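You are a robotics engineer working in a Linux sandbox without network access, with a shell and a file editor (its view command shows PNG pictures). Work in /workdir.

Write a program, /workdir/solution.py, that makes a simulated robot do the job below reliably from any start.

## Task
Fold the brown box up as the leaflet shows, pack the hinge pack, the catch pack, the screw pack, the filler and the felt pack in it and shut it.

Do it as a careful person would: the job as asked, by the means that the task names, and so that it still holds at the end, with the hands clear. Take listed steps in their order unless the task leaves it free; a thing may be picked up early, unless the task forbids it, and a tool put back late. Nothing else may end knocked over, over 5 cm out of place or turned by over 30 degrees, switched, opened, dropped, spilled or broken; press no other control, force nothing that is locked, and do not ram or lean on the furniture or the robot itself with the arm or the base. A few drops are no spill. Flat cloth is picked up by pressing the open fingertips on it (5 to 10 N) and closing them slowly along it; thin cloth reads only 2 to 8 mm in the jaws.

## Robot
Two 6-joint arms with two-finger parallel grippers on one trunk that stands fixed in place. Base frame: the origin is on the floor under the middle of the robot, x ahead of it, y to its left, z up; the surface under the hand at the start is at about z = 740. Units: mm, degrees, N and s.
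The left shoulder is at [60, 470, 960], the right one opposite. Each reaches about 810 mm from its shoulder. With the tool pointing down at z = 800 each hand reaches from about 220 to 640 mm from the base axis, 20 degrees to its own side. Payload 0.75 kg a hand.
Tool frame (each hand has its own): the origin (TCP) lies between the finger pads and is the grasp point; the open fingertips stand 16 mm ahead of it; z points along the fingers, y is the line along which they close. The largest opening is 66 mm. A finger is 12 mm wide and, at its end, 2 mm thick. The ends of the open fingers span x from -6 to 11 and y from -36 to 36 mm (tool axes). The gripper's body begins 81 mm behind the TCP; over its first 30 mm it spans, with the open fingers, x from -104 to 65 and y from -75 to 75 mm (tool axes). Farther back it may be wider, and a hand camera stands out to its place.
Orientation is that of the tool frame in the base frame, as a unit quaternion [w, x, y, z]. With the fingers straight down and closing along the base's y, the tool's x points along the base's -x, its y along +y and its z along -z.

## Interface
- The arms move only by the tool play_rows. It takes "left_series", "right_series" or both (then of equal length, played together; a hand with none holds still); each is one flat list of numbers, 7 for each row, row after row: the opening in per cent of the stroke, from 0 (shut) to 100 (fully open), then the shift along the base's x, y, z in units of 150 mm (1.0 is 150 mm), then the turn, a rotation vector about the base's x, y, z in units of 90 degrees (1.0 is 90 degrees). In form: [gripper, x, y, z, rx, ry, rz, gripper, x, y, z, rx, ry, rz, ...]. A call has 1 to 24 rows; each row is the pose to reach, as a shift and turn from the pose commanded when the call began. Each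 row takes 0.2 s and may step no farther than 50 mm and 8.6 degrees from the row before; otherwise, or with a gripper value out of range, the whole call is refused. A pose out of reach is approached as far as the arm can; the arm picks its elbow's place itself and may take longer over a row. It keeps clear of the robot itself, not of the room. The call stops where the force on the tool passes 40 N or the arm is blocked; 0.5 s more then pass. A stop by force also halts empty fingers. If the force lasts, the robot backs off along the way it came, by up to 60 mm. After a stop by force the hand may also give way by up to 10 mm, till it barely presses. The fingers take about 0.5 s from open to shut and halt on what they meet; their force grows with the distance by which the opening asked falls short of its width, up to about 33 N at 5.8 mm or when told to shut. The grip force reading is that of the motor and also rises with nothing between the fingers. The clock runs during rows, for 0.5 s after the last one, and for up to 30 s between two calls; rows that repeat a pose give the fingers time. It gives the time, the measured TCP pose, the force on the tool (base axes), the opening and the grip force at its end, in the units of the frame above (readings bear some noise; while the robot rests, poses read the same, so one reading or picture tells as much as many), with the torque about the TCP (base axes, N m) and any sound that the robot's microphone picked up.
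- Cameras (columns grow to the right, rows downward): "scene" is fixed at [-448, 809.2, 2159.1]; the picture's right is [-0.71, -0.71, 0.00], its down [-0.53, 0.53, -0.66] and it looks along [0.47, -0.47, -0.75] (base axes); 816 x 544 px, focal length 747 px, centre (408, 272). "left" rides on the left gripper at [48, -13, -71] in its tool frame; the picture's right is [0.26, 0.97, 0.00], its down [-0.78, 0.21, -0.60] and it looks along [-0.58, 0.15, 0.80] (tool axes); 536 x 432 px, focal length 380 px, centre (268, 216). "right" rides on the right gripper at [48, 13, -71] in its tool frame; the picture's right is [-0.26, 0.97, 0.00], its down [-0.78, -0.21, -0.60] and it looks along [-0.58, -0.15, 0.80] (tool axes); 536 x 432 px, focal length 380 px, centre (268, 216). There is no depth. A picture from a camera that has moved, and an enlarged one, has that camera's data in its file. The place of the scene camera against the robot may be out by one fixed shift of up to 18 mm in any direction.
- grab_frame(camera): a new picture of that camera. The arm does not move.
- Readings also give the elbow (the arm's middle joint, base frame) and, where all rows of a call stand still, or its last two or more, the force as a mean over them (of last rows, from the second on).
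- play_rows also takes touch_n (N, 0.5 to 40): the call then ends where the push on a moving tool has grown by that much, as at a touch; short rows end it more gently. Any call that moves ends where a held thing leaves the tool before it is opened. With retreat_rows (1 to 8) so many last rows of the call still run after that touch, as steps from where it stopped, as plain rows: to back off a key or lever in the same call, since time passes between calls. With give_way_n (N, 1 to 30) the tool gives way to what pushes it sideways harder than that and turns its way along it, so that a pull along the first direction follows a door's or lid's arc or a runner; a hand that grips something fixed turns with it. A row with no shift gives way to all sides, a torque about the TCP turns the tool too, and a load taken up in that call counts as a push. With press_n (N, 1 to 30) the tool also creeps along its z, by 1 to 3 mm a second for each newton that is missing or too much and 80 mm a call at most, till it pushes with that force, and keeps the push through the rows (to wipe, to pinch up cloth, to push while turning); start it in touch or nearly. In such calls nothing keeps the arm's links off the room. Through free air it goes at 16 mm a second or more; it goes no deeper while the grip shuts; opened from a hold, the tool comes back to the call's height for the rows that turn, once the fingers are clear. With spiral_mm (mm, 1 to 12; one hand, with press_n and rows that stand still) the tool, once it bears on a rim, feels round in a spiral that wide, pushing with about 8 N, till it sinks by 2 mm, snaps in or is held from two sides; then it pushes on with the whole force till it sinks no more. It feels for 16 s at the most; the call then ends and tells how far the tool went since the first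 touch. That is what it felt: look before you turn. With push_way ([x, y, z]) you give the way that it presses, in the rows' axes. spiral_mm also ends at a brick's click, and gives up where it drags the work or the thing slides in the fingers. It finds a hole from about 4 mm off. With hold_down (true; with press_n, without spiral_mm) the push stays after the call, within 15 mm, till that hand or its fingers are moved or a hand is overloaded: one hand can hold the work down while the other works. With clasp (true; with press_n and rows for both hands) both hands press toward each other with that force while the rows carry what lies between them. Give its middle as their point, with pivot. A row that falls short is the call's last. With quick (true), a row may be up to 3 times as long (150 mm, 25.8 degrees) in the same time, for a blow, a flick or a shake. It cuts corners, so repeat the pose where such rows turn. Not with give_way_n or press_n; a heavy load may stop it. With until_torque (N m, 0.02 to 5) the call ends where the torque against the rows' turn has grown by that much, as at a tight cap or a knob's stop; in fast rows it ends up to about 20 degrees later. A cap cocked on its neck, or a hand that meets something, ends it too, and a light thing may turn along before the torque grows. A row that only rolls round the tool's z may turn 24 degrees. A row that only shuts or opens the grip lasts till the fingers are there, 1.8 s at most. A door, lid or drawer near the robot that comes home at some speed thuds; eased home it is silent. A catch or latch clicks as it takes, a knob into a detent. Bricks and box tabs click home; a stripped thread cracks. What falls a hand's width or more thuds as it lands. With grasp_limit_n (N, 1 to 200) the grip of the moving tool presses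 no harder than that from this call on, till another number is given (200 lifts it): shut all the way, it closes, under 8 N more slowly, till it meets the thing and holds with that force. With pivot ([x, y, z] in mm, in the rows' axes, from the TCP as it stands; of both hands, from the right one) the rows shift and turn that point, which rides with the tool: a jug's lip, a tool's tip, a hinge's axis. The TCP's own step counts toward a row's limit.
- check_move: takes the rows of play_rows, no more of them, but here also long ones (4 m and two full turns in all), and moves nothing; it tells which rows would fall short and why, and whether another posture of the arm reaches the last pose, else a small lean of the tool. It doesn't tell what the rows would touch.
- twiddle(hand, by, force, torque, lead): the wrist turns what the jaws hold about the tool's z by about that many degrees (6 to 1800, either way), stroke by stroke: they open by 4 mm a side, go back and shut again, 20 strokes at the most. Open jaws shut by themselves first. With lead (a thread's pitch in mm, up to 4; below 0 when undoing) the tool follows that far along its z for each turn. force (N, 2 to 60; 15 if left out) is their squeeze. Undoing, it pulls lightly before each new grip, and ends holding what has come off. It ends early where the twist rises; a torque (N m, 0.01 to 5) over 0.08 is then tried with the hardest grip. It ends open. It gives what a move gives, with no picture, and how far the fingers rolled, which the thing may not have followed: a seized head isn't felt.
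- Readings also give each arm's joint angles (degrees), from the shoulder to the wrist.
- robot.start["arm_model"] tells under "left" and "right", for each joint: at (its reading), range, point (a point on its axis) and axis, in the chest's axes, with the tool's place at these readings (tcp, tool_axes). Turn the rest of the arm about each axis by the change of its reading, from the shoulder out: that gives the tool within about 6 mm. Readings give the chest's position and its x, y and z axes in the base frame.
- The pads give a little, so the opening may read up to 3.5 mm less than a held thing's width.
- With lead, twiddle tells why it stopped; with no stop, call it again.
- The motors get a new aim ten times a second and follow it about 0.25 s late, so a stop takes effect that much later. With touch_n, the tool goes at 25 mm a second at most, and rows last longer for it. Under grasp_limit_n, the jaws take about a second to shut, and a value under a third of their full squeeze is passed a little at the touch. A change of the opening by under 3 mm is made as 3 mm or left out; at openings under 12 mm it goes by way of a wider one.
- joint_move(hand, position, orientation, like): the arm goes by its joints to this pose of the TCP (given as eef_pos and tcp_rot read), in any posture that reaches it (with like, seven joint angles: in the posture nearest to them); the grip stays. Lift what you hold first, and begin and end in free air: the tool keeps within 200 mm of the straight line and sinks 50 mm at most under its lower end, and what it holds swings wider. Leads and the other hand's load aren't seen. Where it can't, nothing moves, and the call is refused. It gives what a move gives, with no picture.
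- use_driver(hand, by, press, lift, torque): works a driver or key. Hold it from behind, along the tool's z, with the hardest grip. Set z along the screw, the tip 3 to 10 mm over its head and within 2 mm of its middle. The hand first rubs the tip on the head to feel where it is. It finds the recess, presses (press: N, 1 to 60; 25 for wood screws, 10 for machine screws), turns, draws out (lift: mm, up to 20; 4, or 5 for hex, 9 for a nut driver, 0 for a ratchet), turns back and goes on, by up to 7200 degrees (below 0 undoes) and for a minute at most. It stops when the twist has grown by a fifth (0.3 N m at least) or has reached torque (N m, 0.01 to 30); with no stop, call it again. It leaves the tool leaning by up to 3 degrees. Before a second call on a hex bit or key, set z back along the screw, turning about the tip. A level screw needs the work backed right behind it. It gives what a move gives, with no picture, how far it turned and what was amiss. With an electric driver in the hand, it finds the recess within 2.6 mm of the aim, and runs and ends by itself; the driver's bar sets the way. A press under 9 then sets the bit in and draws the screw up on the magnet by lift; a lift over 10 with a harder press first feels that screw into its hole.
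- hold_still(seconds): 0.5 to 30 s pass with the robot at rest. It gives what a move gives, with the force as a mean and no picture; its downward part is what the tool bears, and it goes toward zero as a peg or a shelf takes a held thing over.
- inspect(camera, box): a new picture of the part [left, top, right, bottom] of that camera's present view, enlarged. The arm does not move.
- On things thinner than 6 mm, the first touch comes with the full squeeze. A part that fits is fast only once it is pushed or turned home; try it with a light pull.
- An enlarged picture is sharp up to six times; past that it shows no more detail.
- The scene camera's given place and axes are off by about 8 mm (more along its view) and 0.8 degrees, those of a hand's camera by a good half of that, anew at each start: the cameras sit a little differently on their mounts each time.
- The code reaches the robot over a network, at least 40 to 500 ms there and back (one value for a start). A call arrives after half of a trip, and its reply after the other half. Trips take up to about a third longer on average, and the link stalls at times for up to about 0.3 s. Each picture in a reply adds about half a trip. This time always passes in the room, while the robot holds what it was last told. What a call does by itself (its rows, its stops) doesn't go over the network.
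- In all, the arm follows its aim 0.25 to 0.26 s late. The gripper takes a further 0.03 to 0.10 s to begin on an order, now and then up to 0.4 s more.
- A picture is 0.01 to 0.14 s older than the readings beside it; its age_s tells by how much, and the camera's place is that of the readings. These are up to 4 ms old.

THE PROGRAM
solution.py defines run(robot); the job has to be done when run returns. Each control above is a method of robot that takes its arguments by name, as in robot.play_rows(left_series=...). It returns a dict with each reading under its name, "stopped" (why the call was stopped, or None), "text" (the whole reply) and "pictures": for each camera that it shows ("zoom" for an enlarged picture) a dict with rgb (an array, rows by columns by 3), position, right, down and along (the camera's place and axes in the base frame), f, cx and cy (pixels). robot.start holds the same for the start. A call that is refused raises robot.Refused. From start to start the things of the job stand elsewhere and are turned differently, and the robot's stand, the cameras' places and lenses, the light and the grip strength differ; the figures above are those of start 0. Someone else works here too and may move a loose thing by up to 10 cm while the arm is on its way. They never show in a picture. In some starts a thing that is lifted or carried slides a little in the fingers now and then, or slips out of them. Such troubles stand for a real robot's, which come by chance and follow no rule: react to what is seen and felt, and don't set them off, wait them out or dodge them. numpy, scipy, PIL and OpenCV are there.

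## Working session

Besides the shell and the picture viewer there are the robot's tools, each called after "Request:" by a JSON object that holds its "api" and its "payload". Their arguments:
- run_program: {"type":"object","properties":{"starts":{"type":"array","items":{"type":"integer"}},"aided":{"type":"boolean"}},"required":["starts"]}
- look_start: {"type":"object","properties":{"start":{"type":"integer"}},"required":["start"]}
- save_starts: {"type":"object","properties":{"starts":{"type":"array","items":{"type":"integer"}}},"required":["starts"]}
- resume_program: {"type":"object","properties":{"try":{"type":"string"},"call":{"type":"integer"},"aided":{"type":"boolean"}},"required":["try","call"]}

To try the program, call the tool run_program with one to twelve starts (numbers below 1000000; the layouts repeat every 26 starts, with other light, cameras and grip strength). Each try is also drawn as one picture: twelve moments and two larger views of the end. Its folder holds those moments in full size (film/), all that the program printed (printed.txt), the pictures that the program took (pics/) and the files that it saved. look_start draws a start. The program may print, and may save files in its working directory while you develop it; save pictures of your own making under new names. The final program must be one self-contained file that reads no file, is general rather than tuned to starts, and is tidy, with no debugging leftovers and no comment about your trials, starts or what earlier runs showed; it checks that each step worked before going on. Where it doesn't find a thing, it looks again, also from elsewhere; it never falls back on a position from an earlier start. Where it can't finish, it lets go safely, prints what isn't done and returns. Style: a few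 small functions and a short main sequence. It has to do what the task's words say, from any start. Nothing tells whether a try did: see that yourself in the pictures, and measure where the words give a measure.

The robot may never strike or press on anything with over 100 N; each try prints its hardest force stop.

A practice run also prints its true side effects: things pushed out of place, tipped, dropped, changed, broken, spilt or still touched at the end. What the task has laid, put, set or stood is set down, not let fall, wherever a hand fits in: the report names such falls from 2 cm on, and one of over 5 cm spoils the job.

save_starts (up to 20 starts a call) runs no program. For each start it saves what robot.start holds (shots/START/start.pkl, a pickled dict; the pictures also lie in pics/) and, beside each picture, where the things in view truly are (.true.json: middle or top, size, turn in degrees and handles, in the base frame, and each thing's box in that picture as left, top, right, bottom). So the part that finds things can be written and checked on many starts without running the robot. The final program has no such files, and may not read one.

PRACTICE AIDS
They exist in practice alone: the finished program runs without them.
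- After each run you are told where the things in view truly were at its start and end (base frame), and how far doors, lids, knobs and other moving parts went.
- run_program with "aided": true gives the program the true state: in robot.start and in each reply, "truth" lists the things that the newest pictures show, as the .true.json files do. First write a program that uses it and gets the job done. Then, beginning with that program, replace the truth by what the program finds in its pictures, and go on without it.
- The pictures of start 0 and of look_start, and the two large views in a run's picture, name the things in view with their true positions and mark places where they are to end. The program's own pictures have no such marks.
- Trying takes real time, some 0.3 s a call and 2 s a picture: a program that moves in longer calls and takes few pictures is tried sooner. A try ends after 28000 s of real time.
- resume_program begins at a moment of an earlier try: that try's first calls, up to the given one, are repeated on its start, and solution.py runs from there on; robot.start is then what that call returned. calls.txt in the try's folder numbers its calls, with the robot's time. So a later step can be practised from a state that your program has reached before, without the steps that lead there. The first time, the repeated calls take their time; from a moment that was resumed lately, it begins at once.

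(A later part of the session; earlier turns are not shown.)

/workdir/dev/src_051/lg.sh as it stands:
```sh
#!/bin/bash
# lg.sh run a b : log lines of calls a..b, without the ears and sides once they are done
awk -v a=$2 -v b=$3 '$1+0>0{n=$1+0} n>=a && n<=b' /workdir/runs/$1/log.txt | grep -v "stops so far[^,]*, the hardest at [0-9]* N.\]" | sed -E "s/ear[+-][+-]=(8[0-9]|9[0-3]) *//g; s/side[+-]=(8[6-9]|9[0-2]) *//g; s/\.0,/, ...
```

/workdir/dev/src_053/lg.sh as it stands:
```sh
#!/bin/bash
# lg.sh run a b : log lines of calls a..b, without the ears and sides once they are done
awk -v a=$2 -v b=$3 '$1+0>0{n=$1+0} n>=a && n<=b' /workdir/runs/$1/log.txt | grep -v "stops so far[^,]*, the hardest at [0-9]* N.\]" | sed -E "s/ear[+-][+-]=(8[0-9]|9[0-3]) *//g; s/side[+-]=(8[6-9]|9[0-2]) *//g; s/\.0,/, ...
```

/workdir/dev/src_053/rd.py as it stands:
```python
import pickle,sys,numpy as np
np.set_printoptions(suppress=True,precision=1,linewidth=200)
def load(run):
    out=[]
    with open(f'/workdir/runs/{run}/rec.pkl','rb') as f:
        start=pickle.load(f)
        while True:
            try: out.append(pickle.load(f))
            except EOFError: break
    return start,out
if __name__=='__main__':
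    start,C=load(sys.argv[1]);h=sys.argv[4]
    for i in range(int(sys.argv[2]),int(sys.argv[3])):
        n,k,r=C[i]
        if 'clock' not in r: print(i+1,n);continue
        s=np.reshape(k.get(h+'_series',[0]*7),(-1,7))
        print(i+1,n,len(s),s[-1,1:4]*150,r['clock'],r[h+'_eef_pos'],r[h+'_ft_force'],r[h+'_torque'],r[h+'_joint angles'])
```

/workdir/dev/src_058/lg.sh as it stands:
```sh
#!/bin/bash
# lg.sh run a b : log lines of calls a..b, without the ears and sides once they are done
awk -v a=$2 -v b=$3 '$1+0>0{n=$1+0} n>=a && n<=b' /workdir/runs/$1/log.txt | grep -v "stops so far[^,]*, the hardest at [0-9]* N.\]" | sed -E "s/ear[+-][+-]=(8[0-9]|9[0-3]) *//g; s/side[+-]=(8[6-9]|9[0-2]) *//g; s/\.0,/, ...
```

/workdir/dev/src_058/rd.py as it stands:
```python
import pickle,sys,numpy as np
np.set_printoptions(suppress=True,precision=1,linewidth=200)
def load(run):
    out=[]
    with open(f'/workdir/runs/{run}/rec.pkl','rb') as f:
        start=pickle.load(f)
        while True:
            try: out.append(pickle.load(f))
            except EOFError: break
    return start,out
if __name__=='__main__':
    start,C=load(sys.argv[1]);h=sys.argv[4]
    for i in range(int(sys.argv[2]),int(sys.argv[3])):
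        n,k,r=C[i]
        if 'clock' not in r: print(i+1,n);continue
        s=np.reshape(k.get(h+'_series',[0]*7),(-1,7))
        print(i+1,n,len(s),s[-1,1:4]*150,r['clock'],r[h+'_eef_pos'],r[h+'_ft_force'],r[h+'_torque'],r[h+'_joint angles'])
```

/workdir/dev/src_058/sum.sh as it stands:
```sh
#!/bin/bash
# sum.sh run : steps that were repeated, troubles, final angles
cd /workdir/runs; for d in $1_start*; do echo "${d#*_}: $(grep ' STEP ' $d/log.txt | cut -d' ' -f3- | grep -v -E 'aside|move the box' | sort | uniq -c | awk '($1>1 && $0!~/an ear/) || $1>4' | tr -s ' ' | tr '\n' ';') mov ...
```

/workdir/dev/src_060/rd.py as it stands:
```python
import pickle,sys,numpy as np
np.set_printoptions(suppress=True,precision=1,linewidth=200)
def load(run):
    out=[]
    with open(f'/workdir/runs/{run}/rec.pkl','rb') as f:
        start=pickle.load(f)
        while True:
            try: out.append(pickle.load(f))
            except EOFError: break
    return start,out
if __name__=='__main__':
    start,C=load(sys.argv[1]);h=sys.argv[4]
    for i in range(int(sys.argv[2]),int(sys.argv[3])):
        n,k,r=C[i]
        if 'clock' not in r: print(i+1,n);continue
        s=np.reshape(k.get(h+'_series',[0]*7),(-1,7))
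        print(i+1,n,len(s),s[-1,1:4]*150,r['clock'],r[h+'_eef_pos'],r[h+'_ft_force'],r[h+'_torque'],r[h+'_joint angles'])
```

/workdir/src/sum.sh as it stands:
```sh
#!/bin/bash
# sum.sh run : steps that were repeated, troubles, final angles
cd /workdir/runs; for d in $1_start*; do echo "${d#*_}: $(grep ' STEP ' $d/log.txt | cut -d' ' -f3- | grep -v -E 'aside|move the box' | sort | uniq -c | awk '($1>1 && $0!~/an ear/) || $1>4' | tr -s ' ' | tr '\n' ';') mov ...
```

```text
truly, at the start (base frame, mm): brown box middle [449.0, -15.0, 741.0], turned -163.0 degrees; hinge pack middle [421.0, 401.0, 750.0], turned -51.0 degrees; brown box inside top [450.0, -17.0, 743.0], turned -163.0 degrees; catch pack middle [378.0, -456.0, 750.0], turned -89.0 degrees; screw pack middle [326.0, 285.0, 750.0], turned -136.0 degrees; filler middle [724.0, -305.0, 750.0], turned -132.0 degrees; felt pack middle [313.0, -398.0, 749.0], turned -97.0 degrees; brown box right front ear middle [290.0, 71.0, 741.0], turned to -0.0 degrees (shut 90.0, open 0.0); brown box front wall middle [413.0, 108.0, 741.0], turned to -0.0 degrees (shut 90.0, open 0.0); brown box wall top middle [404.0, 137.0, 741.0], turned to -0.0 degrees (shut 90.0, open 0.0); brown box inner wall middle [396.0, 165.0, 741.0], turned to 0.0 degrees (shut 90.0, open 0.0); brown box right side middle [327.0, -52.0, 741.0], turned to 0.0 degrees (shut 90.0, open 0.0); brown box right back ear middle [363.0, -174.0, 741.0], turned to 0.0 degrees (shut 90.0, open 0.0); brown box left front ear middle [536.0, 144.0, 741.0], turned to -0.0 degrees (shut 90.0, open 0.0); brown box right lid wing middle [409.0, -293.0, 741.0], turned to 0.0 degrees (shut 90.0, open 0.0); brown box back wall middle [486.0, -138.0, 741.0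], turned to -0.0 degrees (shut 90.0, open 0.0)
truly, at the end (base frame, mm): brown box middle [404.0, 1.0, 741.0], turned 179.0 degrees; hinge pack middle [421.0, 401.0, 750.0], turned -51.0 degrees; brown box inside top [404.0, 0.0, 743.0], turned 179.0 degrees; catch pack middle [374.0, -485.0, 750.0], turned -102.0 degrees; screw pack middle [515.0, 372.0, 750.0], turned 98.0 degrees; filler middle [563.0, -492.0, 750.0], turned -52.0 degrees; felt pack middle [469.0, -488.0, 749.0], turned -101.0 degrees; brown box lid flap middle [396.0, -364.0, 790.0], turned to 7.1 degrees (shut 90.0, open 0.0); brown box lid middle [398.0, -247.0, 768.0], turned to -2.1 degrees (shut 90.0, open 0.0); brown box left lid wing middle [516.0, -253.0, 768.0], turned to 0.1 degrees (shut 90.0, open 0.0); brown box right lid wing middle [280.0, -248.0, 769.0], turned to 0.3 degrees (shut 90.0, open 0.0); brown box wall top middle [406.0, 100.0, 795.0], turned to 84.8 degrees (shut 90.0, open 0.0); brown box front wall middle [406.0, 103.0, 768.0], turned to 89.5 degrees (shut 90.0, open 0.0); brown box inner wall middle [406.0, 96.0, 769.0], turned to 94.4 degrees (shut 90.0, open 0.0); brown box right front ear middle [333.0, 101.0, 769.0], turned to 89.6 degrees (shut 90.0, open 0.0); brown box left front ear middle [478.0, 98.0, 768.0], turned to 89.6 degrees (shut 90.0, open 0.0)
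truly, parts that move: brown box right front ear turns from 90 (shut) to 0 (open) degrees: -0 at the start, -35.9 to 154.3 on the way, 89.6 at the end; brown box front wall turns from 90 (shut) to 0 (open) degrees: -0 at the start, -0 to 90.5 on the way, 89.5 at the end; brown box wall top turns from 90 (shut) to 0 (open) degrees: -0 at the start, -0.3 to 98.1 on the way, 84.8 at the end; brown box inner wall turns from 90 (shut) to 0 (open) degrees: 0 at the start, 0 to 110.8 on the way, 94.4 at the end; brown box right side turns from 90 (shut) to 0 (open) degrees: 0 at the start, 0 to 148.6 on the way, 89 at the end; brown box right back ear turns from 90 (shut) to 0 (open) degrees: 0 at the start, -35.8 to 140.2 on the way, 82.7 at the end; brown box left front ear turns from 90 (shut) to 0 (open) degrees: -0 at the start, -71.7 to 148.4 on the way, 89.6 at the end; brown box right lid wing turns from 90 (shut) to 0 (open) degrees: 0 at the start, 0 to 0.4 on the way, 0.3 at the end
While trying to roll the front wall: stopped in row 1 (right hand): the force on the tool passed its limit at 40 N (the readings are from after the stop); the commanded pose is now the measured one
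While trying to raise the lid: injected
While trying to raise the lid: the lid's flap is not between the fingers
While trying to raise the lid: the lid's flap is not between the fingers
While trying to raise the lid: the lid's flap is not between the fingers
Stopped: could not raise the lid. Not done: fold lid, pack the box, shut the box

start 67: the program ran to its end; ended at 1681 s after 863 calls; force stops 0; side effects: none; picture: runs/060_start67/film.png
truly, at the start (base frame, mm): brown box middle [371.0, -41.0, 741.0], turned -166.0 degrees; hinge pack middle [379.0, 341.0, 750.0], turned -149.0 degrees; brown box inside top [371.0, -43.0, 743.0], turned -166.0 degrees; catch pack middle [308.0, -512.0, 750.0], turned -85.0 degrees; screw pack middle [515.0, 399.0, 750.0], turned 127.0 degrees; filler middle [550.0, -522.0, 750.0], turned -14.0 degrees; felt pack middle [603.0, -418.0, 749.0], turned -95.0 degrees; brown box lid middle [430.0, -286.0, 741.0], turned to 0.0 degrees (shut 90.0, open 0.0); brown box lid flap middle [458.0, -401.0, 741.0], turned to 0.0 degrees (shut 90.0, open 0.0); brown box back wall middle [401.0, -166.0, 741.0], turned to -0.0 degrees (shut 90.0, open 0.0); brown box left lid wing middle [546.0, -261.0, 741.0], turned to 0.0 degrees (shut 90.0, open 0.0); brown box front wall middle [341.0, 83.0, 741.0], turned to -0.0 degrees (shut 90.0, open 0.0); brown box wall top middle [334.0, 112.0, 741.0], turned to -0.0 degrees (shut 90.0, open 0.0); brown box right back ear middle [277.0, -196.0, 741.0], turned to 0.0 degrees (shut 90.0, open 0.0); brown box inner wall middle [327.0, 141.0, 741.0], turned to 0.0 degrees (shut 90.0, open 0.0); brown box left back ear middle [526.0, -135.0, 741.0], turned to 0.0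 degrees (shut 90.0, open 0.0)
truly, at the end (base frame, mm): brown box middle [394.0, -1.0, 741.0], turned -179.0 degrees; brown box wall top middle [392.0, 98.0, 795.0], turned to 90.2 degrees (shut 90.0, open 0.0); brown box front wall middle [392.0, 101.0, 768.0], turned to 89.5 degrees (shut 90.0, open 0.0); brown box inner wall middle [393.0, 94.0, 768.0], turned to 90.3 degrees (shut 90.0, open 0.0); brown box back wall middle [396.0, -104.0, 768.0], turned to 87.8 degrees (shut 90.0, open 0.0); brown box lid middle [394.0, -8.0, 791.0], turned to 94.2 degrees (shut 90.0, open 0.0); brown box left side middle [496.0, 1.0, 768.0], turned to 89.7 degrees (shut 90.0, open 0.0); brown box left lid wing middle [489.0, -4.0, 770.0], turned to 96.7 degrees (shut 90.0, open 0.0); brown box right lid wing middle [299.0, -7.0, 770.0], turned to 95.4 degrees (shut 90.0, open 0.0); brown box right side middle [292.0, -3.0, 768.0], turned to 89.6 degrees (shut 90.0, open 0.0)
truly, parts that move: brown box lid turns from 90 (shut) to 0 (open) degrees: 0 at the start, -2.4 to 94.2 on the way, 94.2 at the end; brown box lid flap turns from 90 (shut) to 0 (open) degrees: 0 at the start, -9.5 to 113.8 on the way, 84.2 at the end; brown box back wall turns from 90 (shut) to 0 (open) degrees: -0 at the start, -0.5 to 90.5 on the way, 87.8 at the end; brown box left lid wing turns from 90 (shut) to 0 (open) degrees: 0 at the start, 0 to 162.3 on the way, 96.7 at the end; brown box front wall turns from 90 (shut) to 0 (open) degrees: -0 at the start, -0 to 90.5 on the way, 89.5 at the end; brown box wall top turns from 90 (shut) to 0 (open) degrees: -0 at the start, -0.3 to 98.1 on the way, 90.2 at the end; brown box right back ear turns from 90 (shut) to 0 (open) degrees: 0 at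 the start, -41.6 to 147.5 on the way, 89.5 at the end; brown box inner wall turns from 90 (shut) to 0 (open) degrees: 0 at the start, 0 to 111.3 on the way, 90.3 at the end
While trying to roll the front wall: injected
While trying to shut the box: injected

start 68: the program ran to its end; ended at 1023 s after 462 calls; force stops 1, the hardest at 40 N; side effects: none; picture: runs/060_start68/film.png
truly, at the start (base frame, mm): brown box middle [412.0, 122.0, 741.0], turned 154.0 degrees; hinge pack middle [374.0, 448.0, 750.0], turned -15.0 degrees; brown box inside top [411.0, 120.0, 743.0], turned 154.0 degrees; catch pack middle [313.0, -476.0, 750.0], turned -117.0 degrees; screw pack middle [553.0, 426.0, 750.0], turned -145.0 degrees; filler middle [540.0, -244.0, 750.0], turned 96.0 degrees; felt pack middle [447.0, -285.0, 749.0], turned 152.0 degrees; brown box lid middle [301.0, -104.0, 741.0], turned to 0.0 degrees (shut 90.0, open 0.0); brown box left lid wing middle [406.0, -159.0, 741.0], turned to 0.0 degrees (shut 90.0, open 0.0); brown box lid flap middle [249.0, -211.0, 741.0], turned to 0.0 degrees (shut 90.0, open 0.0); brown box back wall middle [355.0, 6.0, 741.0], turned to -0.0 degrees (shut 90.0, open 0.0); brown box right lid wing middle [194.0, -56.0, 741.0], turned to 0.0 degrees (shut 90.0, open 0.0); brown box left back ear middle [471.0, -49.0, 741.0], turned to 0.0 degrees (shut 90.0, open 0.0); brown box right back ear middle [241.0, 63.0, 741.0], turned to 0.0 degrees (shut 90.0, open 0.0); brown box right side middle [296.0, 178.0, 741.0], turned to 0.0 degrees (shut 90.0, open 0.0); brown box right front ear middle [353.0, 292.0, 741.0], turned to -0.0 degrees (shut 90.0, open 0.0)
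truly, at the end (base frame, mm): brown box middle [439.0, -134.0, 741.0], turned 163.0 degrees; hinge pack middle [374.0, 448.0, 750.0], turned -15.0 degrees; brown box inside top [439.0, -136.0, 743.0], turned 163.0 degrees; catch pack middle [293.0, -537.0, 750.0], turned -107.0 degrees; screw pack middle [553.0, 426.0, 750.0], turned -145.0 degrees; filler middle [547.0, -482.0, 750.0], turned 177.0 degrees; brown box left back ear middle [478.0, -253.0, 768.0], turned to 83.5 degrees (shut 90.0, open 0.0); brown box right back ear middle [340.0, -209.0, 769.0], turned to 84.8 degrees (shut 90.0, open 0.0); brown box lid middle [365.0, -374.0, 742.0], turned to -0.1 degrees (shut 90.0, open 0.0); brown box back wall middle [401.0, -257.0, 742.0], turned to 0.0 degrees (shut 90.0, open 0.0); brown box left lid wing middle [476.0, -413.0, 742.0], turned to 0.2 degrees (shut 90.0, open 0.0); brown box right lid wing middle [251.0, -343.0, 742.0], turned to 0.2 degrees (shut 90.0, open 0.0); brown box left side middle [536.0, -165.0, 768.0], turned to 89.7 degrees (shut 90.0, open 0.0); brown box lid flap middle [330.0, -487.0, 742.0], turned to 0.4 degrees (shut 90.0, open 0.0); brown box right side middle [342.0, -104.0, 768.0], turned to 88.7 degrees (shut 90.0, open 0.0); brown box inner wall middle [472.0, -30.0, 802.0], turned to 44.0 degrees (shut 90.0, open 0.0)
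truly, parts that move: brown box lid turns from 90 (shut) to 0 (open) degrees: 0 at the start, -0.1 to 0 on the way, -0.1 at the end; brown box left lid wing turns from 90 (shut) to 0 (open) degrees: 0 at the start, 0 to 0.2 on the way, 0.2 at the end; brown box lid flap turns from 90 (shut) to 0 (open) degrees: 0 at the start, -0.1 to 0.4 on the way, 0.4 at the end; brown box back wall turns from 90 (shut) to 0 (open) degrees: -0 at the start, -0.2 to 7.6 on the way, 0 at the end; brown box right lid wing turns from 90 (shut) to 0 (open) degrees: 0 at the start, 0 to 0.2 on the way, 0.2 at the end; brown box left back ear turns from 90 (shut) to 0 (open) degrees: 0 at the start, -70.1 to 142.8 on the way, 83.5 at the end; brown box right back ear turns from 90 (shut) to 0 (open) degrees: 0 at the start, -35.9 to 145.1 on the way, 84.8 at the end; brown box right side turns from 90 (shut) to 0 (open) degrees: 0 at the start, 0 to 148.7 on the way, 88.7 at the end
While trying to roll the front wall: injected
While trying to roll the front wall: stopped in row 1 (right hand): the force on the tool passed its limit at 40 N (the readings are from after the stop); the commanded pose is now the measured one
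While trying to roll the front wall: the left hand cannot reach [448.   4. 792.]
While trying to roll the front wall: the left hand cannot reach [446.  -5. 798.]
While trying to roll the front wall: the left hand cannot reach [461. -33. 802.]
Stopped: could not roll the front wall. Not done: fold tray, fold lid, pack the box, shut the box

start 69: the program ran to its end; ended at 1947 s after 891 calls; force stops 0; side effects: none; picture: runs/060_start69/film.png
truly, at the start (base frame, mm): brown box middle [394.0, 137.0, 741.0], turned 157.0 degrees; hinge pack middle [303.0, 470.0, 750.0], turned 158.0 degrees; brown box inside top [393.0, 135.0, 743.0], turned 157.0 degrees; catch pack middle [523.0, -217.0, 750.0], turned -78.0 degrees; screw pack middle [487.0, 424.0, 750.0], turned 160.0 degrees; filler middle [494.0, -407.0, 750.0], turned 106.0 degrees; felt pack middle [410.0, -426.0, 749.0], turned 158.0 degrees; brown box lid middle [296.0, -95.0, 741.0], turned to 0.0 degrees (shut 90.0, open 0.0); brown box left lid wing middle [403.0, -144.0, 741.0], turned to 0.0 degrees (shut 90.0, open 0.0); brown box lid flap middle [249.0, -204.0, 741.0], turned to 0.0 degrees (shut 90.0, open 0.0); brown box back wall middle [344.0, 19.0, 741.0], turned to -0.0 degrees (shut 90.0, open 0.0); brown box right lid wing middle [186.0, -52.0, 741.0], turned to 0.0 degrees (shut 90.0, open 0.0); brown box left back ear middle [462.0, -31.0, 741.0], turned to 0.0 degrees (shut 90.0, open 0.0); brown box right side middle [276.0, 187.0, 741.0], turned to 0.0 degrees (shut 90.0, open 0.0); brown box right back ear middle [226.0, 70.0, 741.0], turned to 0.0 degrees (shut 90.0, open 0.0); brown box right front ear middle [326.0, 304.0, 741.0], turned to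 -0.0 degrees (shut 90.0, open 0.0)
truly, at the end (base frame, mm): brown box wall top middle [385.0, 96.0, 795.0], turned to 89.4 degrees (shut 90.0, open 0.0); brown box front wall middle [385.0, 99.0, 768.0], turned to 89.5 degrees (shut 90.0, open 0.0); brown box back wall middle [385.0, -105.0, 768.0], turned to 87.8 degrees (shut 90.0, open 0.0); brown box inner wall middle [385.0, 93.0, 769.0], turned to 91.1 degrees (shut 90.0, open 0.0); brown box lid middle [385.0, -10.0, 791.0], turned to 94.0 degrees (shut 90.0, open 0.0); brown box left lid wing middle [478.0, -7.0, 771.0], turned to 100.3 degrees (shut 90.0, open 0.0); brown box right lid wing middle [291.0, -6.0, 770.0], turned to 97.1 degrees (shut 90.0, open 0.0); brown box left side middle [487.0, -3.0, 768.0], turned to 89.9 degrees (shut 90.0, open 0.0); brown box right side middle [283.0, -2.0, 768.0], turned to 89.7 degrees (shut 90.0, open 0.0)
truly, parts that move: brown box lid turns from 90 (shut) to 0 (open) degrees: 0 at the start, -2.3 to 94 on the way, 94 at the end; brown box left lid wing turns from 90 (shut) to 0 (open) degrees: 0 at the start, 0 to 168.9 on the way, 100.3 at the end; brown box lid flap turns from 90 (shut) to 0 (open) degrees: 0 at the start, -9.2 to 109.3 on the way, 84.3 at the end; brown box back wall turns from 90 (shut) to 0 (open) degrees: -0 at the start, -0.5 to 90.5 on the way, 87.8 at the end; brown box right lid wing turns from 90 (shut) to 0 (open) degrees: 0 at the start, 0 to 163.4 on the way, 97.1 at the end; brown box left back ear turns from 90 (shut) to 0 (open) degrees: 0 at the start, -73.2 to 154.5 on the way, 89.5 at the end; brown box right side turns from 90 (shut) to 0 (open) degrees: 0 at the start, 0 to 150.8 on the way, 89.7 at the end;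 brown box right back ear turns from 90 (shut) to 0 (open) degrees: 0 at the start, -44.5 to 148 on the way, 89.5 at the end
While trying to raise the lid: injected

start 70: the program ran to its end; ended at 1685 s after 897 calls; force stops 0; side effects: none; picture: runs/060_start70/film.png
truly, at the start (base frame, mm): brown box middle [457.0, 59.0, 741.0], turned 161.0 degrees; hinge pack middle [641.0, 410.0, 750.0], turned -55.0 degrees; catch pack middle [391.0, -502.0, 750.0], turned -27.0 degrees; screw pack middle [359.0, 336.0, 750.0], turned -72.0 degrees; filler middle [579.0, -371.0, 750.0], turned -91.0 degrees; felt pack middle [709.0, -395.0, 749.0], turned 52.0 degrees; brown box lid middle [375.0, -179.0, 741.0], turned to 0.0 degrees (shut 90.0, open 0.0); brown box lid flap middle [336.0, -290.0, 741.0], turned to 0.0 degrees (shut 90.0, open 0.0); brown box right lid wing middle [262.0, -143.0, 741.0], turned to 0.0 degrees (shut 90.0, open 0.0); brown box left lid wing middle [485.0, -221.0, 741.0], turned to 0.0 degrees (shut 90.0, open 0.0); brown box right side middle [336.0, 101.0, 741.0], turned to 0.0 degrees (shut 90.0, open 0.0); brown box right front ear middle [378.0, 221.0, 741.0], turned to -0.0 degrees (shut 90.0, open 0.0); brown box back wall middle [415.0, -62.0, 741.0], turned to -0.0 degrees (shut 90.0, open 0.0); brown box left back ear middle [536.0, -104.0, 741.0], turned to 0.0 degrees (shut 90.0, open 0.0); brown box front wall middle [499.0, 180.0, 741.0], turned to -0.0 degrees (shut 90.0, open 0.0); brown box wall top middle [509.0, 208.0, 741.0], turned to -0.0 degrees (shut 90.0, open 0.0)
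truly, at the end (base frame, mm): brown box wall top middle [401.0, 99.0, 795.0], turned to 88.8 degrees (shut 90.0, open 0.0); brown box back wall middle [402.0, -102.0, 768.0], turned to 87.8 degrees (shut 90.0, open 0.0); brown box front wall middle [401.0, 102.0, 768.0], turned to 89.5 degrees (shut 90.0, open 0.0); brown box inner wall middle [401.0, 95.0, 769.0], turned to 91.7 degrees (shut 90.0, open 0.0); brown box lid middle [401.0, -7.0, 791.0], turned to 94.1 degrees (shut 90.0, open 0.0); brown box right lid wing middle [307.0, -4.0, 770.0], turned to 96.1 degrees (shut 90.0, open 0.0); brown box left side middle [503.0, 0.0, 768.0], turned to 89.6 degrees (shut 90.0, open 0.0); brown box right side middle [300.0, 0.0, 768.0], turned to 89.6 degrees (shut 90.0, open 0.0)
truly, parts that move: brown box lid turns from 90 (shut) to 0 (open) degrees: 0 at the start, -2.3 to 94.1 on the way, 94.1 at the end; brown box lid flap turns from 90 (shut) to 0 (open) degrees: 0 at the start, -8.7 to 113.9 on the way, 84.3 at the end; brown box right lid wing turns from 90 (shut) to 0 (open) degrees: 0 at the start, 0 to 161.1 on the way, 96.1 at the end; brown box left lid wing turns from 90 (shut) to 0 (open) degrees: 0 at the start, 0 to 165 on the way, 98.2 at the end; brown box right side turns from 90 (shut) to 0 (open) degrees: 0 at the start, 0 to 151.7 on the way, 89.6 at the end; brown box right front ear turns from 90 (shut) to 0 (open) degrees: -0 at the start, -47.8 to 139.6 on the way, 89.6 at the end; brown box back wall turns from 90 (shut) to 0 (open) degrees: -0 at the start, -0.1 to 90.5 on the way, 87.8 at the end; brown box left back ear turns from 90 (shut) to 0 (open) degrees: 0 at the start, -70.5 to 143.4 on the way, 89.5 at the end
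While trying to move the felt pack aside: the felt pack is not between the fingers
While trying to roll the front wall: injected

start 81: the program ran to its end; ended at 1409 s after 783 calls; force stops 0; side effects: none; picture: runs/060_start81/film.png
truly, at the start (base frame, mm): brown box middle [443.0, 4.0, 741.0], turned -163.0 degrees; hinge pack middle [336.0, 322.0, 750.0], turned -19.0 degrees; brown box inside top [444.0, 3.0, 743.0], turned -163.0 degrees; catch pack middle [391.0, -407.0, 750.0], turned 102.0 degrees; screw pack middle [468.0, 445.0, 750.0], turned -107.0 degrees; filler middle [684.0, -392.0, 750.0], turned -176.0 degrees; felt pack middle [316.0, -300.0, 749.0], turned 162.0 degrees; brown box right back ear middle [358.0, -155.0, 741.0], turned to 0.0 degrees (shut 90.0, open 0.0); brown box right front ear middle [284.0, 89.0, 741.0], turned to -0.0 degrees (shut 90.0, open 0.0); brown box right side middle [321.0, -33.0, 741.0], turned to 0.0 degrees (shut 90.0, open 0.0); brown box front wall middle [406.0, 127.0, 741.0], turned to -0.0 degrees (shut 90.0, open 0.0); brown box wall top middle [398.0, 156.0, 741.0], turned to -0.0 degrees (shut 90.0, open 0.0); brown box inner wall middle [389.0, 184.0, 741.0], turned to 0.0 degrees (shut 90.0, open 0.0); brown box back wall middle [481.0, -119.0, 741.0], turned to -0.0 degrees (shut 90.0, open 0.0); brown box right lid wing middle [404.0, -274.0, 741.0], turned to 0.0 degrees (shut 90.0, open 0.0); brown box left front ear middle [529.0, 163.0, 741.0], turned to -0.0 degrees (shut 90.0, open 0.0)
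truly, at the end (base frame, mm): brown box wall top middle [394.0, 100.0, 795.0], turned to 90.2 degrees (shut 90.0, open 0.0); brown box front wall middle [394.0, 104.0, 768.0], turned to 89.5 degrees (shut 90.0, open 0.0); brown box inner wall middle [394.0, 97.0, 768.0], turned to 90.2 degrees (shut 90.0, open 0.0); brown box back wall middle [395.0, -101.0, 768.0], turned to 87.8 degrees (shut 90.0, open 0.0); brown box lid middle [395.0, -5.0, 791.0], turned to 94.1 degrees (shut 90.0, open 0.0); brown box left side middle [496.0, 2.0, 768.0], turned to 89.9 degrees (shut 90.0, open 0.0); brown box left lid wing middle [489.0, -2.0, 770.0], turned to 98.7 degrees (shut 90.0, open 0.0); brown box right side middle [293.0, 1.0, 768.0], turned to 89.6 degrees (shut 90.0, open 0.0); brown box right lid wing middle [300.0, -3.0, 770.0], turned to 97.0 degrees (shut 90.0, open 0.0)
truly, parts that move: brown box right back ear turns from 90 (shut) to 0 (open) degrees: 0 at the start, -44.6 to 140.5 on the way, 89.5 at the end; brown box right front ear turns from 90 (shut) to 0 (open) degrees: -0 at the start, -44.7 to 147.8 on the way, 89.6 at the end; brown box right side turns from 90 (shut) to 0 (open) degrees: 0 at the start, 0 to 150.8 on the way, 89.6 at the end; brown box front wall turns from 90 (shut) to 0 (open) degrees: -0 at the start, -0 to 90.5 on the way, 89.5 at the end; brown box wall top turns from 90 (shut) to 0 (open) degrees: -0 at the start, -0.4 to 98.2 on the way, 90.2 at the end; brown box inner wall turns from 90 (shut) to 0 (open) degrees: 0 at the start, -0.2 to 111.4 on the way, 90.2 at the end; brown box back wall turns from 90 (shut) to 0 (open) degrees: -0 at the start, -0.3 to 90.5 on the way, 87.8 at the end; brown box right lid wing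 turns from 90 (shut) to 0 (open) degrees: 0 at the start, 0 to 162.5 on the way, 97 at the end
```

```bash
cd /workdir/src; ./sum.sh 060 | cut -c1-330; cd ../runs; for s in 57 63 68; do echo == $s; grep -E -B7 -A3 "TROUBLE roll" 060_start$s/log.txt | sed -E 's/ear[+-][+-]=[0-9]+ *//g; s/side[+-]=[0-9]+ *//g; s/ +/ /g' | cut -c1-210 | head -34; done
```

```text
start52:  2 fold the near wing; 2 pack the filler; 2 shut the box; moves 8 | 738 TROUBLE pack the filler (right hand): the held thing left the tool;824 TROUBLE shut the box injected; | 3546 2491 2618 -131 1541 2037 | top=90 front=90 inner=91 flap=86 ear-+=90 ear++=90 back=89 ear+-=90 ear--=90
start53:  2 shut the box; moves 8 | 700 TROUBLE shut the box injected; | 2950 2821 2673 1409 1612 | top=90 back=88 front=90 inner=91 ear--=90 ear++=90 ear+-=90 flap=84 ear-+=90
start54:  2 shut the box; moves 9 | 92 TROUBLE move the filler aside the filler is not between the fingers;779 TROUBLE shut the box injected; | 3222 3234 2345 1631 2383 | top=90 front=90 back=88 inner=91 ear++=90 flap=84 ear+-=90 ear-+=90 ear--=90
start56:  3 fold the far side; 4 shut the box; moves 11 | STOPPED could not shut the box; | 2962 2431 2750 1566 1745 | flap=40 top=86 front=90 inner=93 ear++=90 ear-+=90 lid=60 back=82 ear--=89
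start57:  3 fold the near wing; 2 pack the felt pack; 2 roll the front wall; 2 shut the box; moves 10 | 366 TROUBLE roll the front wall a hand could not get where it was sent;470 TROUBLE fold the near wing (right hand): force at 44 N ;771 TROUBLE pack the felt pack the felt pack is not between the fingers;848 TROUBLE shut the bo
start61:  4 fold the far side; 4 shut the box; moves 10 | STOPPED could not shut the box; | 2998 2869 2606 1239 1885 | flap=39 top=84 front=90 inner=96 ear++=90 back=83 ear-+=90 lid=61 ear--=89
start63:  2 fold the far side; 4 raise the lid; 2 roll the front wall; moves 6 | 417 TROUBLE roll the front wall (right hand): force at 40 N ;504 TROUBLE raise the lid injected;546 TROUBLE raise the lid the lid's flap is not between the fingers;574 TROUBLE raise the lid the lid's flap is not between the fingers;600 TROUBLE raise
start67:  2 fold the near side; 2 fold the near wing; 2 roll the front wall; 2 shut the box; moves 8 | 370 TROUBLE roll the front wall injected;801 TROUBLE shut the box injected; | 3090 2676 2643 1526 1579 | top=90 front=90 inner=90 back=88 ear++=90 flap=84 ear-+=90 ear--=90 ear+-=90
start68:  5 roll the front wall; moves 4 | 351 TROUBLE roll the front wall injected;389 TROUBLE roll the front wall (right hand): force at 40 N ;407 TROUBLE roll the front wall the left hand cannot reach [448.   4. 792.];424 TROUBLE roll the front wall the left hand cannot reach [446.  -5. 798.];444 TROUBLE roll the front wall t
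start69:  3 fold the far side; 2 raise the lid; moves 10 | 542 TROUBLE raise the lid injected; | 3070 2526 2716 1232 1971 | top=89 front=90 back=88 inner=91 ear++=90 flap=84 ear+-=90 ear-+=90 ear--=90
start70:  3 fold the near side; 2 roll the front wall; moves 10 | 119 TROUBLE move the felt pack aside the felt pack is not between the fingers;503 TROUBLE roll the front wall injected; | 2778 2430 2549 1268 1784 | top=89 back=88 front=90 inner=92 ear++=90 ear+-=90 flap=84 ear-+=90 lid=94 wing+=98
start81:  moves 9 |  | 3096 2489 2501 1529 2009 | top=90 front=90 inner=90 ear++=90 flap=84 back=88 ear-+=90 ear+-=90 ear--=90
== 57
360 pressed 24 r tip [-76.2 101.2 59. ] err [-2.2 4.2 1. ] F [-1. 4. 21.] op 0.0 21.2 [422.0, -5.0] -179.0 t2 front=90 inner=100 top=80 
361 squeezed l tip [ 2.2 100.3 10.8] err [2.2 2.3 0.8] F [ 3. -3. -5.] op 8.3 28.3 [422.0, -5.0] -179.0 t2 front=90 inner=100 top=80 
362 squeezed l tip [ 1.5 99.7 11.1] err [1.5 1.7 1.1] F [ 2. -3. -1.] op 20.3 0.2 [422.0, -5.0] -179.0 t0 front=90 inner=94 top=85 
363 pressed 28 r tip [-74.9 99.2 57.2] err [-0.9 2.2 -0.8] F [ 1. 3. 22.] op 0.0 21.7 [422.0, -5.0] -179.0 t0 inner=90 front=90 top=89 
364 pressed 32 r tip [-74.9 98.9 57.1] err [-0.9 1.9 -0.9] F [-0. -1. 25.] op 0.0 22.2 [422.0, -5.0] -179.0 t0 inner=90 front=90 top=90 
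365 pressed 36 r tip [-75.1 98.5 57.1] err [-1.1 1.5 -0.9] F [ 0. 2. 26.] op 0.0 22.1 [422.0, -5.0] -179.0 t0 inner=90 front=90 top=90 
ODD 708.9 ["right hand out of reach, approached as far as the arm can: row 1 (row 1: the arm would meet the robot's body; short by 6.0 mm and 1.0 degrees)"]
366 TROUBLE roll the front wall a hand could not get where it was sent
378 LOOK 725 0.0 [399.8 -9.2] 5.1 front=94 top=42 inner=32 | true [403.0, -9.0] -175.0 t0 top=91 front=90 
378 STEP roll the front wall
383 LOOK 731 0.0 [399.5 -9.2] 5.2 front=92 top=90 inner=90 | true [403.0, -9.0] -175.0 t0 top=91 front=90 
== 63
409 roll 100 l tip [-2.4 82.9 47.8] err [-2.4 -0.2 0.4] F [-3. 4. 4.] op 45.8 0.6 [413.0, -9.0] 180.0 t0 top=85 inner=12 front=90 
410 roll 125 l tip [-1.2 84.3 36.5] err [-1.2 0.1 4.4] F [0. 0. 7.] op 45.6 0.1 [413.0, -9.0] 180.0 t0 top=98 inner=20 front=90 
411 roll 150 l tip [-1.4 90. 20.6] err [-1.4 -4.3 5.6] F [ 3. -4. 4.] op 45.9 1.2 [413.0, -9.0] 180.0 t0 inner=42 front=90 top=98 
413 low l tip [-1.7 92.8 14.6] err [-1.7 -4.7 4.9] F [-3. 3. 4.] op 43.2 1.4 [413.0, -9.0] 180.0 t0 inner=52 front=90 top=98 
414 low l tip [-1.7 93.5 12.9] err [-1.7 -4. 3.2] F [-1. -1. 4.] op 43.2 1.0 [413.0, -9.0] 180.0 t0 front=90 inner=54 top=98 
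415 low l tip [-2.8 94.6 8.8] err [-2.8 -2.9 -0.9] F [ 1. -1. 4.] op 43.2 1.3 [413.0, -9.0] 180.0 t0 front=90 inner=57 top=98 
ODD 763.8 ['stopped in row 1 (right hand): the force on the tool passed its limit at 40 N (the readings are from after the stop); the commanded pose is now the measured one']
417 TROUBLE roll the front wall stopped in row 1 (right hand): the force on the tool passed its limit at 40 N (the readings are from after the stop); the commanded pose is now the measured one
429 LOOK 778 0.04 [416. -12.2] -0.1 front=94 top=52 inner=32 | true [417.0, -16.0] 179.0 t0 top=70 front=90
429 STEP roll the front wall
433 bear r tip [ 3.3 -38.6 5.9] err [ 2.4 1.6 -0.5] F [ 1. 1. 22.] op 0.0 25.7 [417.0, -16.0] 179.0 t0 top=70 inner=109 front=90 
== 68
345 front l tip [ 0.4 126.8 92.1] err [0.4 0.5 3. ] F [-4. 3. 0.] op 66.0 0.1 [409.0, -4.0] 178.0 t0 inner=6 top=7 front=71 
346 front l tip [ 0.5 222. 32.1] err [ 0.5 1.4 -0.1] F [0. 0. 1.] op 66.0 0.0 [409.0, -4.0] 178.0 t0 inner=1 top=1 front=33 
348 under l tip [ -2.7 201.8 6.8] err [-2.7 1.8 -0.2] F [-3. 1. 1.] op 0.0 16.4 [409.0, -4.0] 178.0 t0 inner=1 top=1 front=33 
349 front l tip [ -0.2 105. 88.3] err [-0.2 1. 0.3] F [-3. 3. 1.] op 0.0 16.9 [409.0, -4.0] 178.0 t0 inner=3 top=4 front=88 
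350 roll 25 l tip [-0.4 93.9 84.3] err [-0.4 -2.8 4.3] F [-3. 5. 6.] op 16.7 0.4 [409.0, -4.0] 178.0 t0 inner=13 top=17 front=90 
351 roll 50 l tip [-0.4 92.1 72.1] err [-0.4 -3.9 3.3] F [-4. 3. 6.] op 43.5 1.1 [409.0, -4.0] 178.0 t0 inner=13 top=39 front=90 
351 INJECT roll_front [409.0, -4.0] 178.0 t0 inner=13 top=39 front=90 
351 TROUBLE roll the front wall injected
363 LOOK 807 0.04 [410.2 -52. ] -3.2 front=50 top=6 inner=14 | true [408.0, -49.0] 177.0 t0 inner=1 top=18
363 STEP roll the front wall
367 hold r tip [ -0.1 -44.1 2.6] err [-0.1 0.9 -0.4] F [-2. -1. 21.] op 0.0 15.7 [409.0, -48.0] 177.0 t0 inner=1 top=18 front=50 
--
381 roll 50 l tip [-1. 91.2 69.9] err [-1. -4.8 1.1] F [-4. 2. 5.] op 44.2 0.5 [409.0, -46.0] 177.0 t0 inner=11 top=46 front=90 
382 roll 75 l tip [-1. 87. 57.2] err [-1. -2.9 -2. ] F [-3. 2. 3.] op 50.3 0.5 [409.0, -46.0] 177.0 t0 top=67 inner=11 front=90 
383 roll 100 l tip [ 0.4 85.4 44.8] err [ 0.4 2.3 -2.7] F [-5. 5. 6.] op 45.9 2.6 [409.0, -46.0] 177.0 t0 top=90 inner=12 front=90 
384 roll 125 l tip [ 1.1 86.7 30.3] err [ 1.1 2.5 -1.9] F [ 1. -1. 4.] op 44.9 0.6 [409.0, -46.0] 177.0 t0 inner=27 top=98 front=90 
385 roll 150 l tip [-2.1 89.7 17.9] err [-2.1 -4.6 3. ] F [ 6. -7. 1.] op 45.6 1.7 [409.0, -46.0] 177.0 t0 inner=41 front=90 top=98 
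387 low l tip [-1.9 94.9 9. ] err [-1.9 -2.6 -0.7] F [-3. 1. 1.] op 45.6 1.0 [409.0, -46.0] 177.0 t0 inner=50 front=90 top=98 
ODD 875.9 ['stopped in row 1 (right hand): the force on the tool passed its limit at 40 N (the readings are from after the stop); the commanded pose is now the measured one']
389 TROUBLE roll the front wall stopped in row 1 (right hand): the force on the tool passed its limit at 40 N (the readings are from after the stop); the commanded pose is now the measured one
401 LOOK 895 0.05 [432.8 -77.8] -8.0 front=58 top=58 inner=32 | true [431.0, -73.0] 172.0 t0 top=56 inner=44
401 STEP roll the front wall
405 bear r tip [ 2.3 -37.5 6. ] err [ 1.4 2.6 -0.5] F [ 1. 2. 20.] op 0.0 16.3 [432.0, -73.0] 172.0 t0 top=56 inner=44 front=51 
405 hold r tip [ 1.4 -42.4 2.5] err [ 1.4 2.6 -0.5] F [ 1. 2. 20.] op 0.0 16.3 [432.0, -73.0] 172.0 t0 top=56 inner=44 front=51 
407 front again l tip [ 3.8 83.7 47.8] err [ 3.8 6.1 -3. ] F [-6. 7. 2.] op 60.5 1.6 [432.0, -73.0] 172.0 t0 top=56 inner=44 front=89 
407 TROUBLE roll the front wall the left hand cannot reach [448. 4. 792.]
419 LOOK 934 0.07 [428.8 -87.8] -9.1 front=70 top=42 inner=26 | true [428.0, -83.0] 171.0 t0 top=56 
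419 STEP roll the front wall
422 hold r tip [ 0.8 -44.3 2.5] err [ 0.8 0.7 -0.5] F [-3. -2. 24.] op 0.0 17.3 [428.0, -83.0] 171.0 t0 top=56 inner=44 front=52 
424 front again l tip [ 4. 83.3 49.2] err [ 4. 5.7 -1.6] F [-5. 8. 2.] op 60.2 1.1 [428.0, -83.0] 171.0 t0 top=56 inner=44 front=90 
424 TROUBLE roll the front wall the left hand cannot reach [446. -5. 798.]
436 LOOK 972 0.06 [ 437.2 -115.2] -13.7 front=64 top=44 inner=56 | true [436.0, -111.0] 167.0 t0 
436 STEP roll the front wall
442 hold r tip [ 0.2 -43.9 2.5] err [ 0.2 1.1 -0.5] F [ 2. 4. 22.] op 0.0 16.3 [436.0, -111.0] 167.0 t0 top=56 inner=44 front=52 
```

```bash
cd /workdir/src; python3 rd.py 060_start63 411 418 right; python3 rd.py 060_start63 411 418 left;  python3 rd.py 060_start68 385 390 right; python3 rd.py 060_start68 385 390 left; echo; ./lg.sh 060_start57 462 471 190 | sed -E 's/top=[0-9]+ |front=[0-9]+ |inner=[0-9]+ //g'; python3 rd.py 060_start57 466 471 right
```

```text
412 play_rows 2 [0. 0. 0.] 758.8 [412.7, -52.6, 758.0] [1.5, -0.2, 22.4] [0.03, -0.05, -0.02] [42.3, 42.7, 0.0, 93.7, 54.9, 25.9, -84.5]
413 play_rows 2 [0. 0. 0.] 759.8 [412.7, -52.6, 758.0] [1.4, 1.0, 21.7] [0.02, -0.06, 0.03] [42.3, 42.7, 0.0, 93.7, 54.9, 25.9, -84.5]
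414 play_rows 2 [0. 0. 0.] 760.8 [412.7, -52.6, 758.0] [1.8, 0.0, 22.7] [0.0, -0.05, -0.03] [42.3, 42.7, 0.0, 93.7, 54.9, 25.9, -84.5]
415 play_rows 2 [0. 0. 0.] 761.8 [412.7, -52.6, 758.0] [1.8, -0.8, 22.2] [-0.02, -0.06, 0.01] [42.3, 42.7, 0.0, 93.7, 54.9, 25.9, -84.5]
416 play_rows 3 [0. 0. 0.] 763.0 [412.7, -52.6, 758.0] [1.7, -0.4, 21.3] [0.03, -0.03, 0.01] [42.3, 42.7, 0.0, 93.7, 54.9, 25.9, -84.5]
417 play_rows 6 [0. 0. 0.] 763.8 [413.2, -53.3, 758.3] [-1.3, -0.3, 3.9] [0.0, -0.05, -0.04] [42.2, 42.7, 0.0, 93.7, 54.6, 25.9, -84.2]
418 play_rows 2 [ 9.  9. 29.] 764.8 [416.5, -48.5, 768.1] [0.8, -0.3, -1.5] [0.01, 0.05, 0.08] [42.4, 41.8, 0.0, 93.5, 55.6, 25.5, -84.8]
412 play_rows 2 [0. 0. 0.] 758.8 [413.1, 77.9, 776.7] [3.7, -4.7, 3.9] [-0.06, 0.06, 0.01] [47.2, 45.9, 0.0, 74.0, 2.6, 57.0, 48.3]
413 play_rows 2 [-1.  -0.9 -8.8] 759.8 [412.2, 79.6, 770.9] [-3.2, 2.5, 4.0] [-0.2, -0.03, 0.0] [47.9, 47.7, 0.0, 71.7, 0.2, 59.9, 50.1]
414 play_rows 2 [-1.3  1.4 -4. ] 760.8 [412.3, 80.2, 769.1] [-0.8, -0.7, 4.0] [-0.06, 0.11, -0.02] [47.9, 47.9, 0.0, 71.7, 0.1, 59.9, 50.1]
415 play_rows 2 [-1.4  1.5 -4. ] 761.8 [411.3, 81.2, 765.0] [0.6, -1.2, 3.8] [-0.13, 0.02, 0.03] [47.9, 48.4, 0.0, 71.7, 0.2, 59.8, 50.1]
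416 play_rows 3 [ 3.7 -4.  11. ] 763.0 [411.1, 80.2, 766.4] [-1.4, 0.0, 2.3] [0.05, 0.03, -0.02] [47.9, 48.4, 0.0, 71.3, 0.2, 60.3, 50.1]
417 play_rows 6 [0. 0. 0.] 763.8 [412.4, 81.7, 767.1] [0.6, -0.1, -0.3] [0.04, 0.03, -0.05] [47.8, 48.3, 0.0, 71.3, 0.1, 60.5, 50.0]
418 play_rows 2 [ 5.2 -7.1 23.9] 764.8 [411.2, 77.7, 772.3] [-0.9, -0.4, -2.0] [0.07, 0.03, 0.0] [48.1, 47.8, 0.0, 71.2, 0.2, 60.5, 50.2]
386 play_rows 2 [0. 0. 0.] 872.2 [403.3, -90.9, 760.4] [2.2, 3.5, 19.9] [0.11, 0.0, 0.06] [40.0, 37.9, 0.0, 104.2, 67.5, 22.3, -100.1]
387 play_rows 2 [0. 0. 0.] 873.6 [403.2, -90.9, 760.4] [2.7, 4.0, 20.4] [0.08, -0.03, 0.02] [40.0, 37.9, 0.0, 104.2, 67.5, 22.3, -100.1]
388 play_rows 1 [0. 0. 0.] 874.7 [403.2, -90.9, 760.4] [2.3, 3.1, 19.1] [0.1, 0.01, 0.04] [40.0, 37.9, 0.0, 104.2, 67.5, 22.3, -100.1]
389 play_rows 6 [0. 0. 0.] 875.9 [403.6, -91.0, 760.9] [0.2, -1.8, -0.2] [-0.01, -0.04, -0.01] [39.9, 37.8, 0.0, 104.2, 67.8, 22.3, -100.5]
390 play_rows 2 [ 6.9  5.7 25.7] 877.8 [406.4, -88.3, 771.8] [0.0, 0.0, -0.9] [0.02, -0.05, -0.02] [40.0, 36.5, 0.0, 104.2, 67.3, 22.3, -100.0]
386 play_rows 2 [0. 0. 0.] 872.2 [414.8, 42.2, 772.5] [4.1, -8.4, 0.1] [-0.01, 0.07, 0.04] [50.1, 54.6, 0.0, 57.5, 0.6, 68.3, 48.4]
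387 play_rows 2 [ -3.2   3.6 -26.1] 873.6 [415.3, 46.3, 763.6] [-3.3, 0.7, 1.2] [-0.14, 0.0, 0.05] [50.5, 56.7, 0.0, 55.2, -1.4, 70.6, 49.2]
388 play_rows 1 [ 1.  -1.2  3.4] 874.7 [415.2, 44.4, 764.8] [-0.3, -1.5, 1.2] [-0.01, 0.08, 0.03] [50.6, 57.0, 0.0, 54.3, -1.4, 71.3, 49.2]
389 play_rows 6 [0. 0. 0.] 875.9 [416.2, 46.5, 763.3] [-1.9, 4.0, 3.5] [-0.87, 0.12, 0.0] [50.5, 57.1, 0.0, 54.4, -1.5, 71.4, 49.1]
390 play_rows 2 [ 4.1 -5.4  9.9] 877.8 [417.8, 43.7, 764.6] [0.2, -1.4, -1.1] [0.05, 0.05, -0.01] [50.6, 57.1, 0.0, 54.2, -1.8, 70.9, 49.1]

465 hold l tip [23.5 -235.8 3.2] err [-1.5 -0.8 0.2] F [-3. 4. 24.] op 0.0 21.4 [408, 143] -179.0 
ODD 894.4 ['stopped in row 10 (right hand): the force on the tool passed its limit at 44 N (the readings are from after the stop); the commanded pose is now the measured one']
470 TROUBLE fold the near wing stopped in row 10 (right hand): the force on the tool passed its limit at 44 N (the readings are from after the stop); the commanded pose is now the measured o
467 play_rows 1 [ 1.   0.2 -4.1] 889.9 [286.7, -121.6, 769.6] [-1.3, -0.6, 2.4] [0.01, 0.05, 0.03] [51.3, 25.1, 0.0, 125.0, 68.4, 12.8, -110.9]
468 play_rows 1 [ 6.6  7.1 20.7] 890.9 [288.9, -122.2, 774.9] [0.5, 1.1, -2.5] [0.03, -0.09, -0.05] [51.1, 24.1, 0.0, 125.0, 64.8, 12.9, -108.3]
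469 play_rows 1 [ -6.1  -2.7 -17.5] 891.8 [287.4, -121.9, 772.4] [-1.5, -2.7, 0.7] [0.01, -0.07, 0.0] [51.1, 24.6, 0.0, 124.9, 66.0, 13.2, -109.3]
470 play_rows 13 [34.9  0.8  9.9] 894.4 [293.4, -119.4, 760.6] [-1.4, -3.4, 7.3] [-0.09, 0.39, 0.07] [50.1, 27.4, 0.0, 123.7, 74.0, 13.7, -117.1]
471 play_rows 2 [2.7 1.6 9.3] 895.5 [293.3, -119.3, 760.8] [0.6, 2.5, -3.0] [0.04, 0.08, 0.03] [50.2, 27.3, 0.0, 123.7, 74.1, 13.7, -117.5]
```

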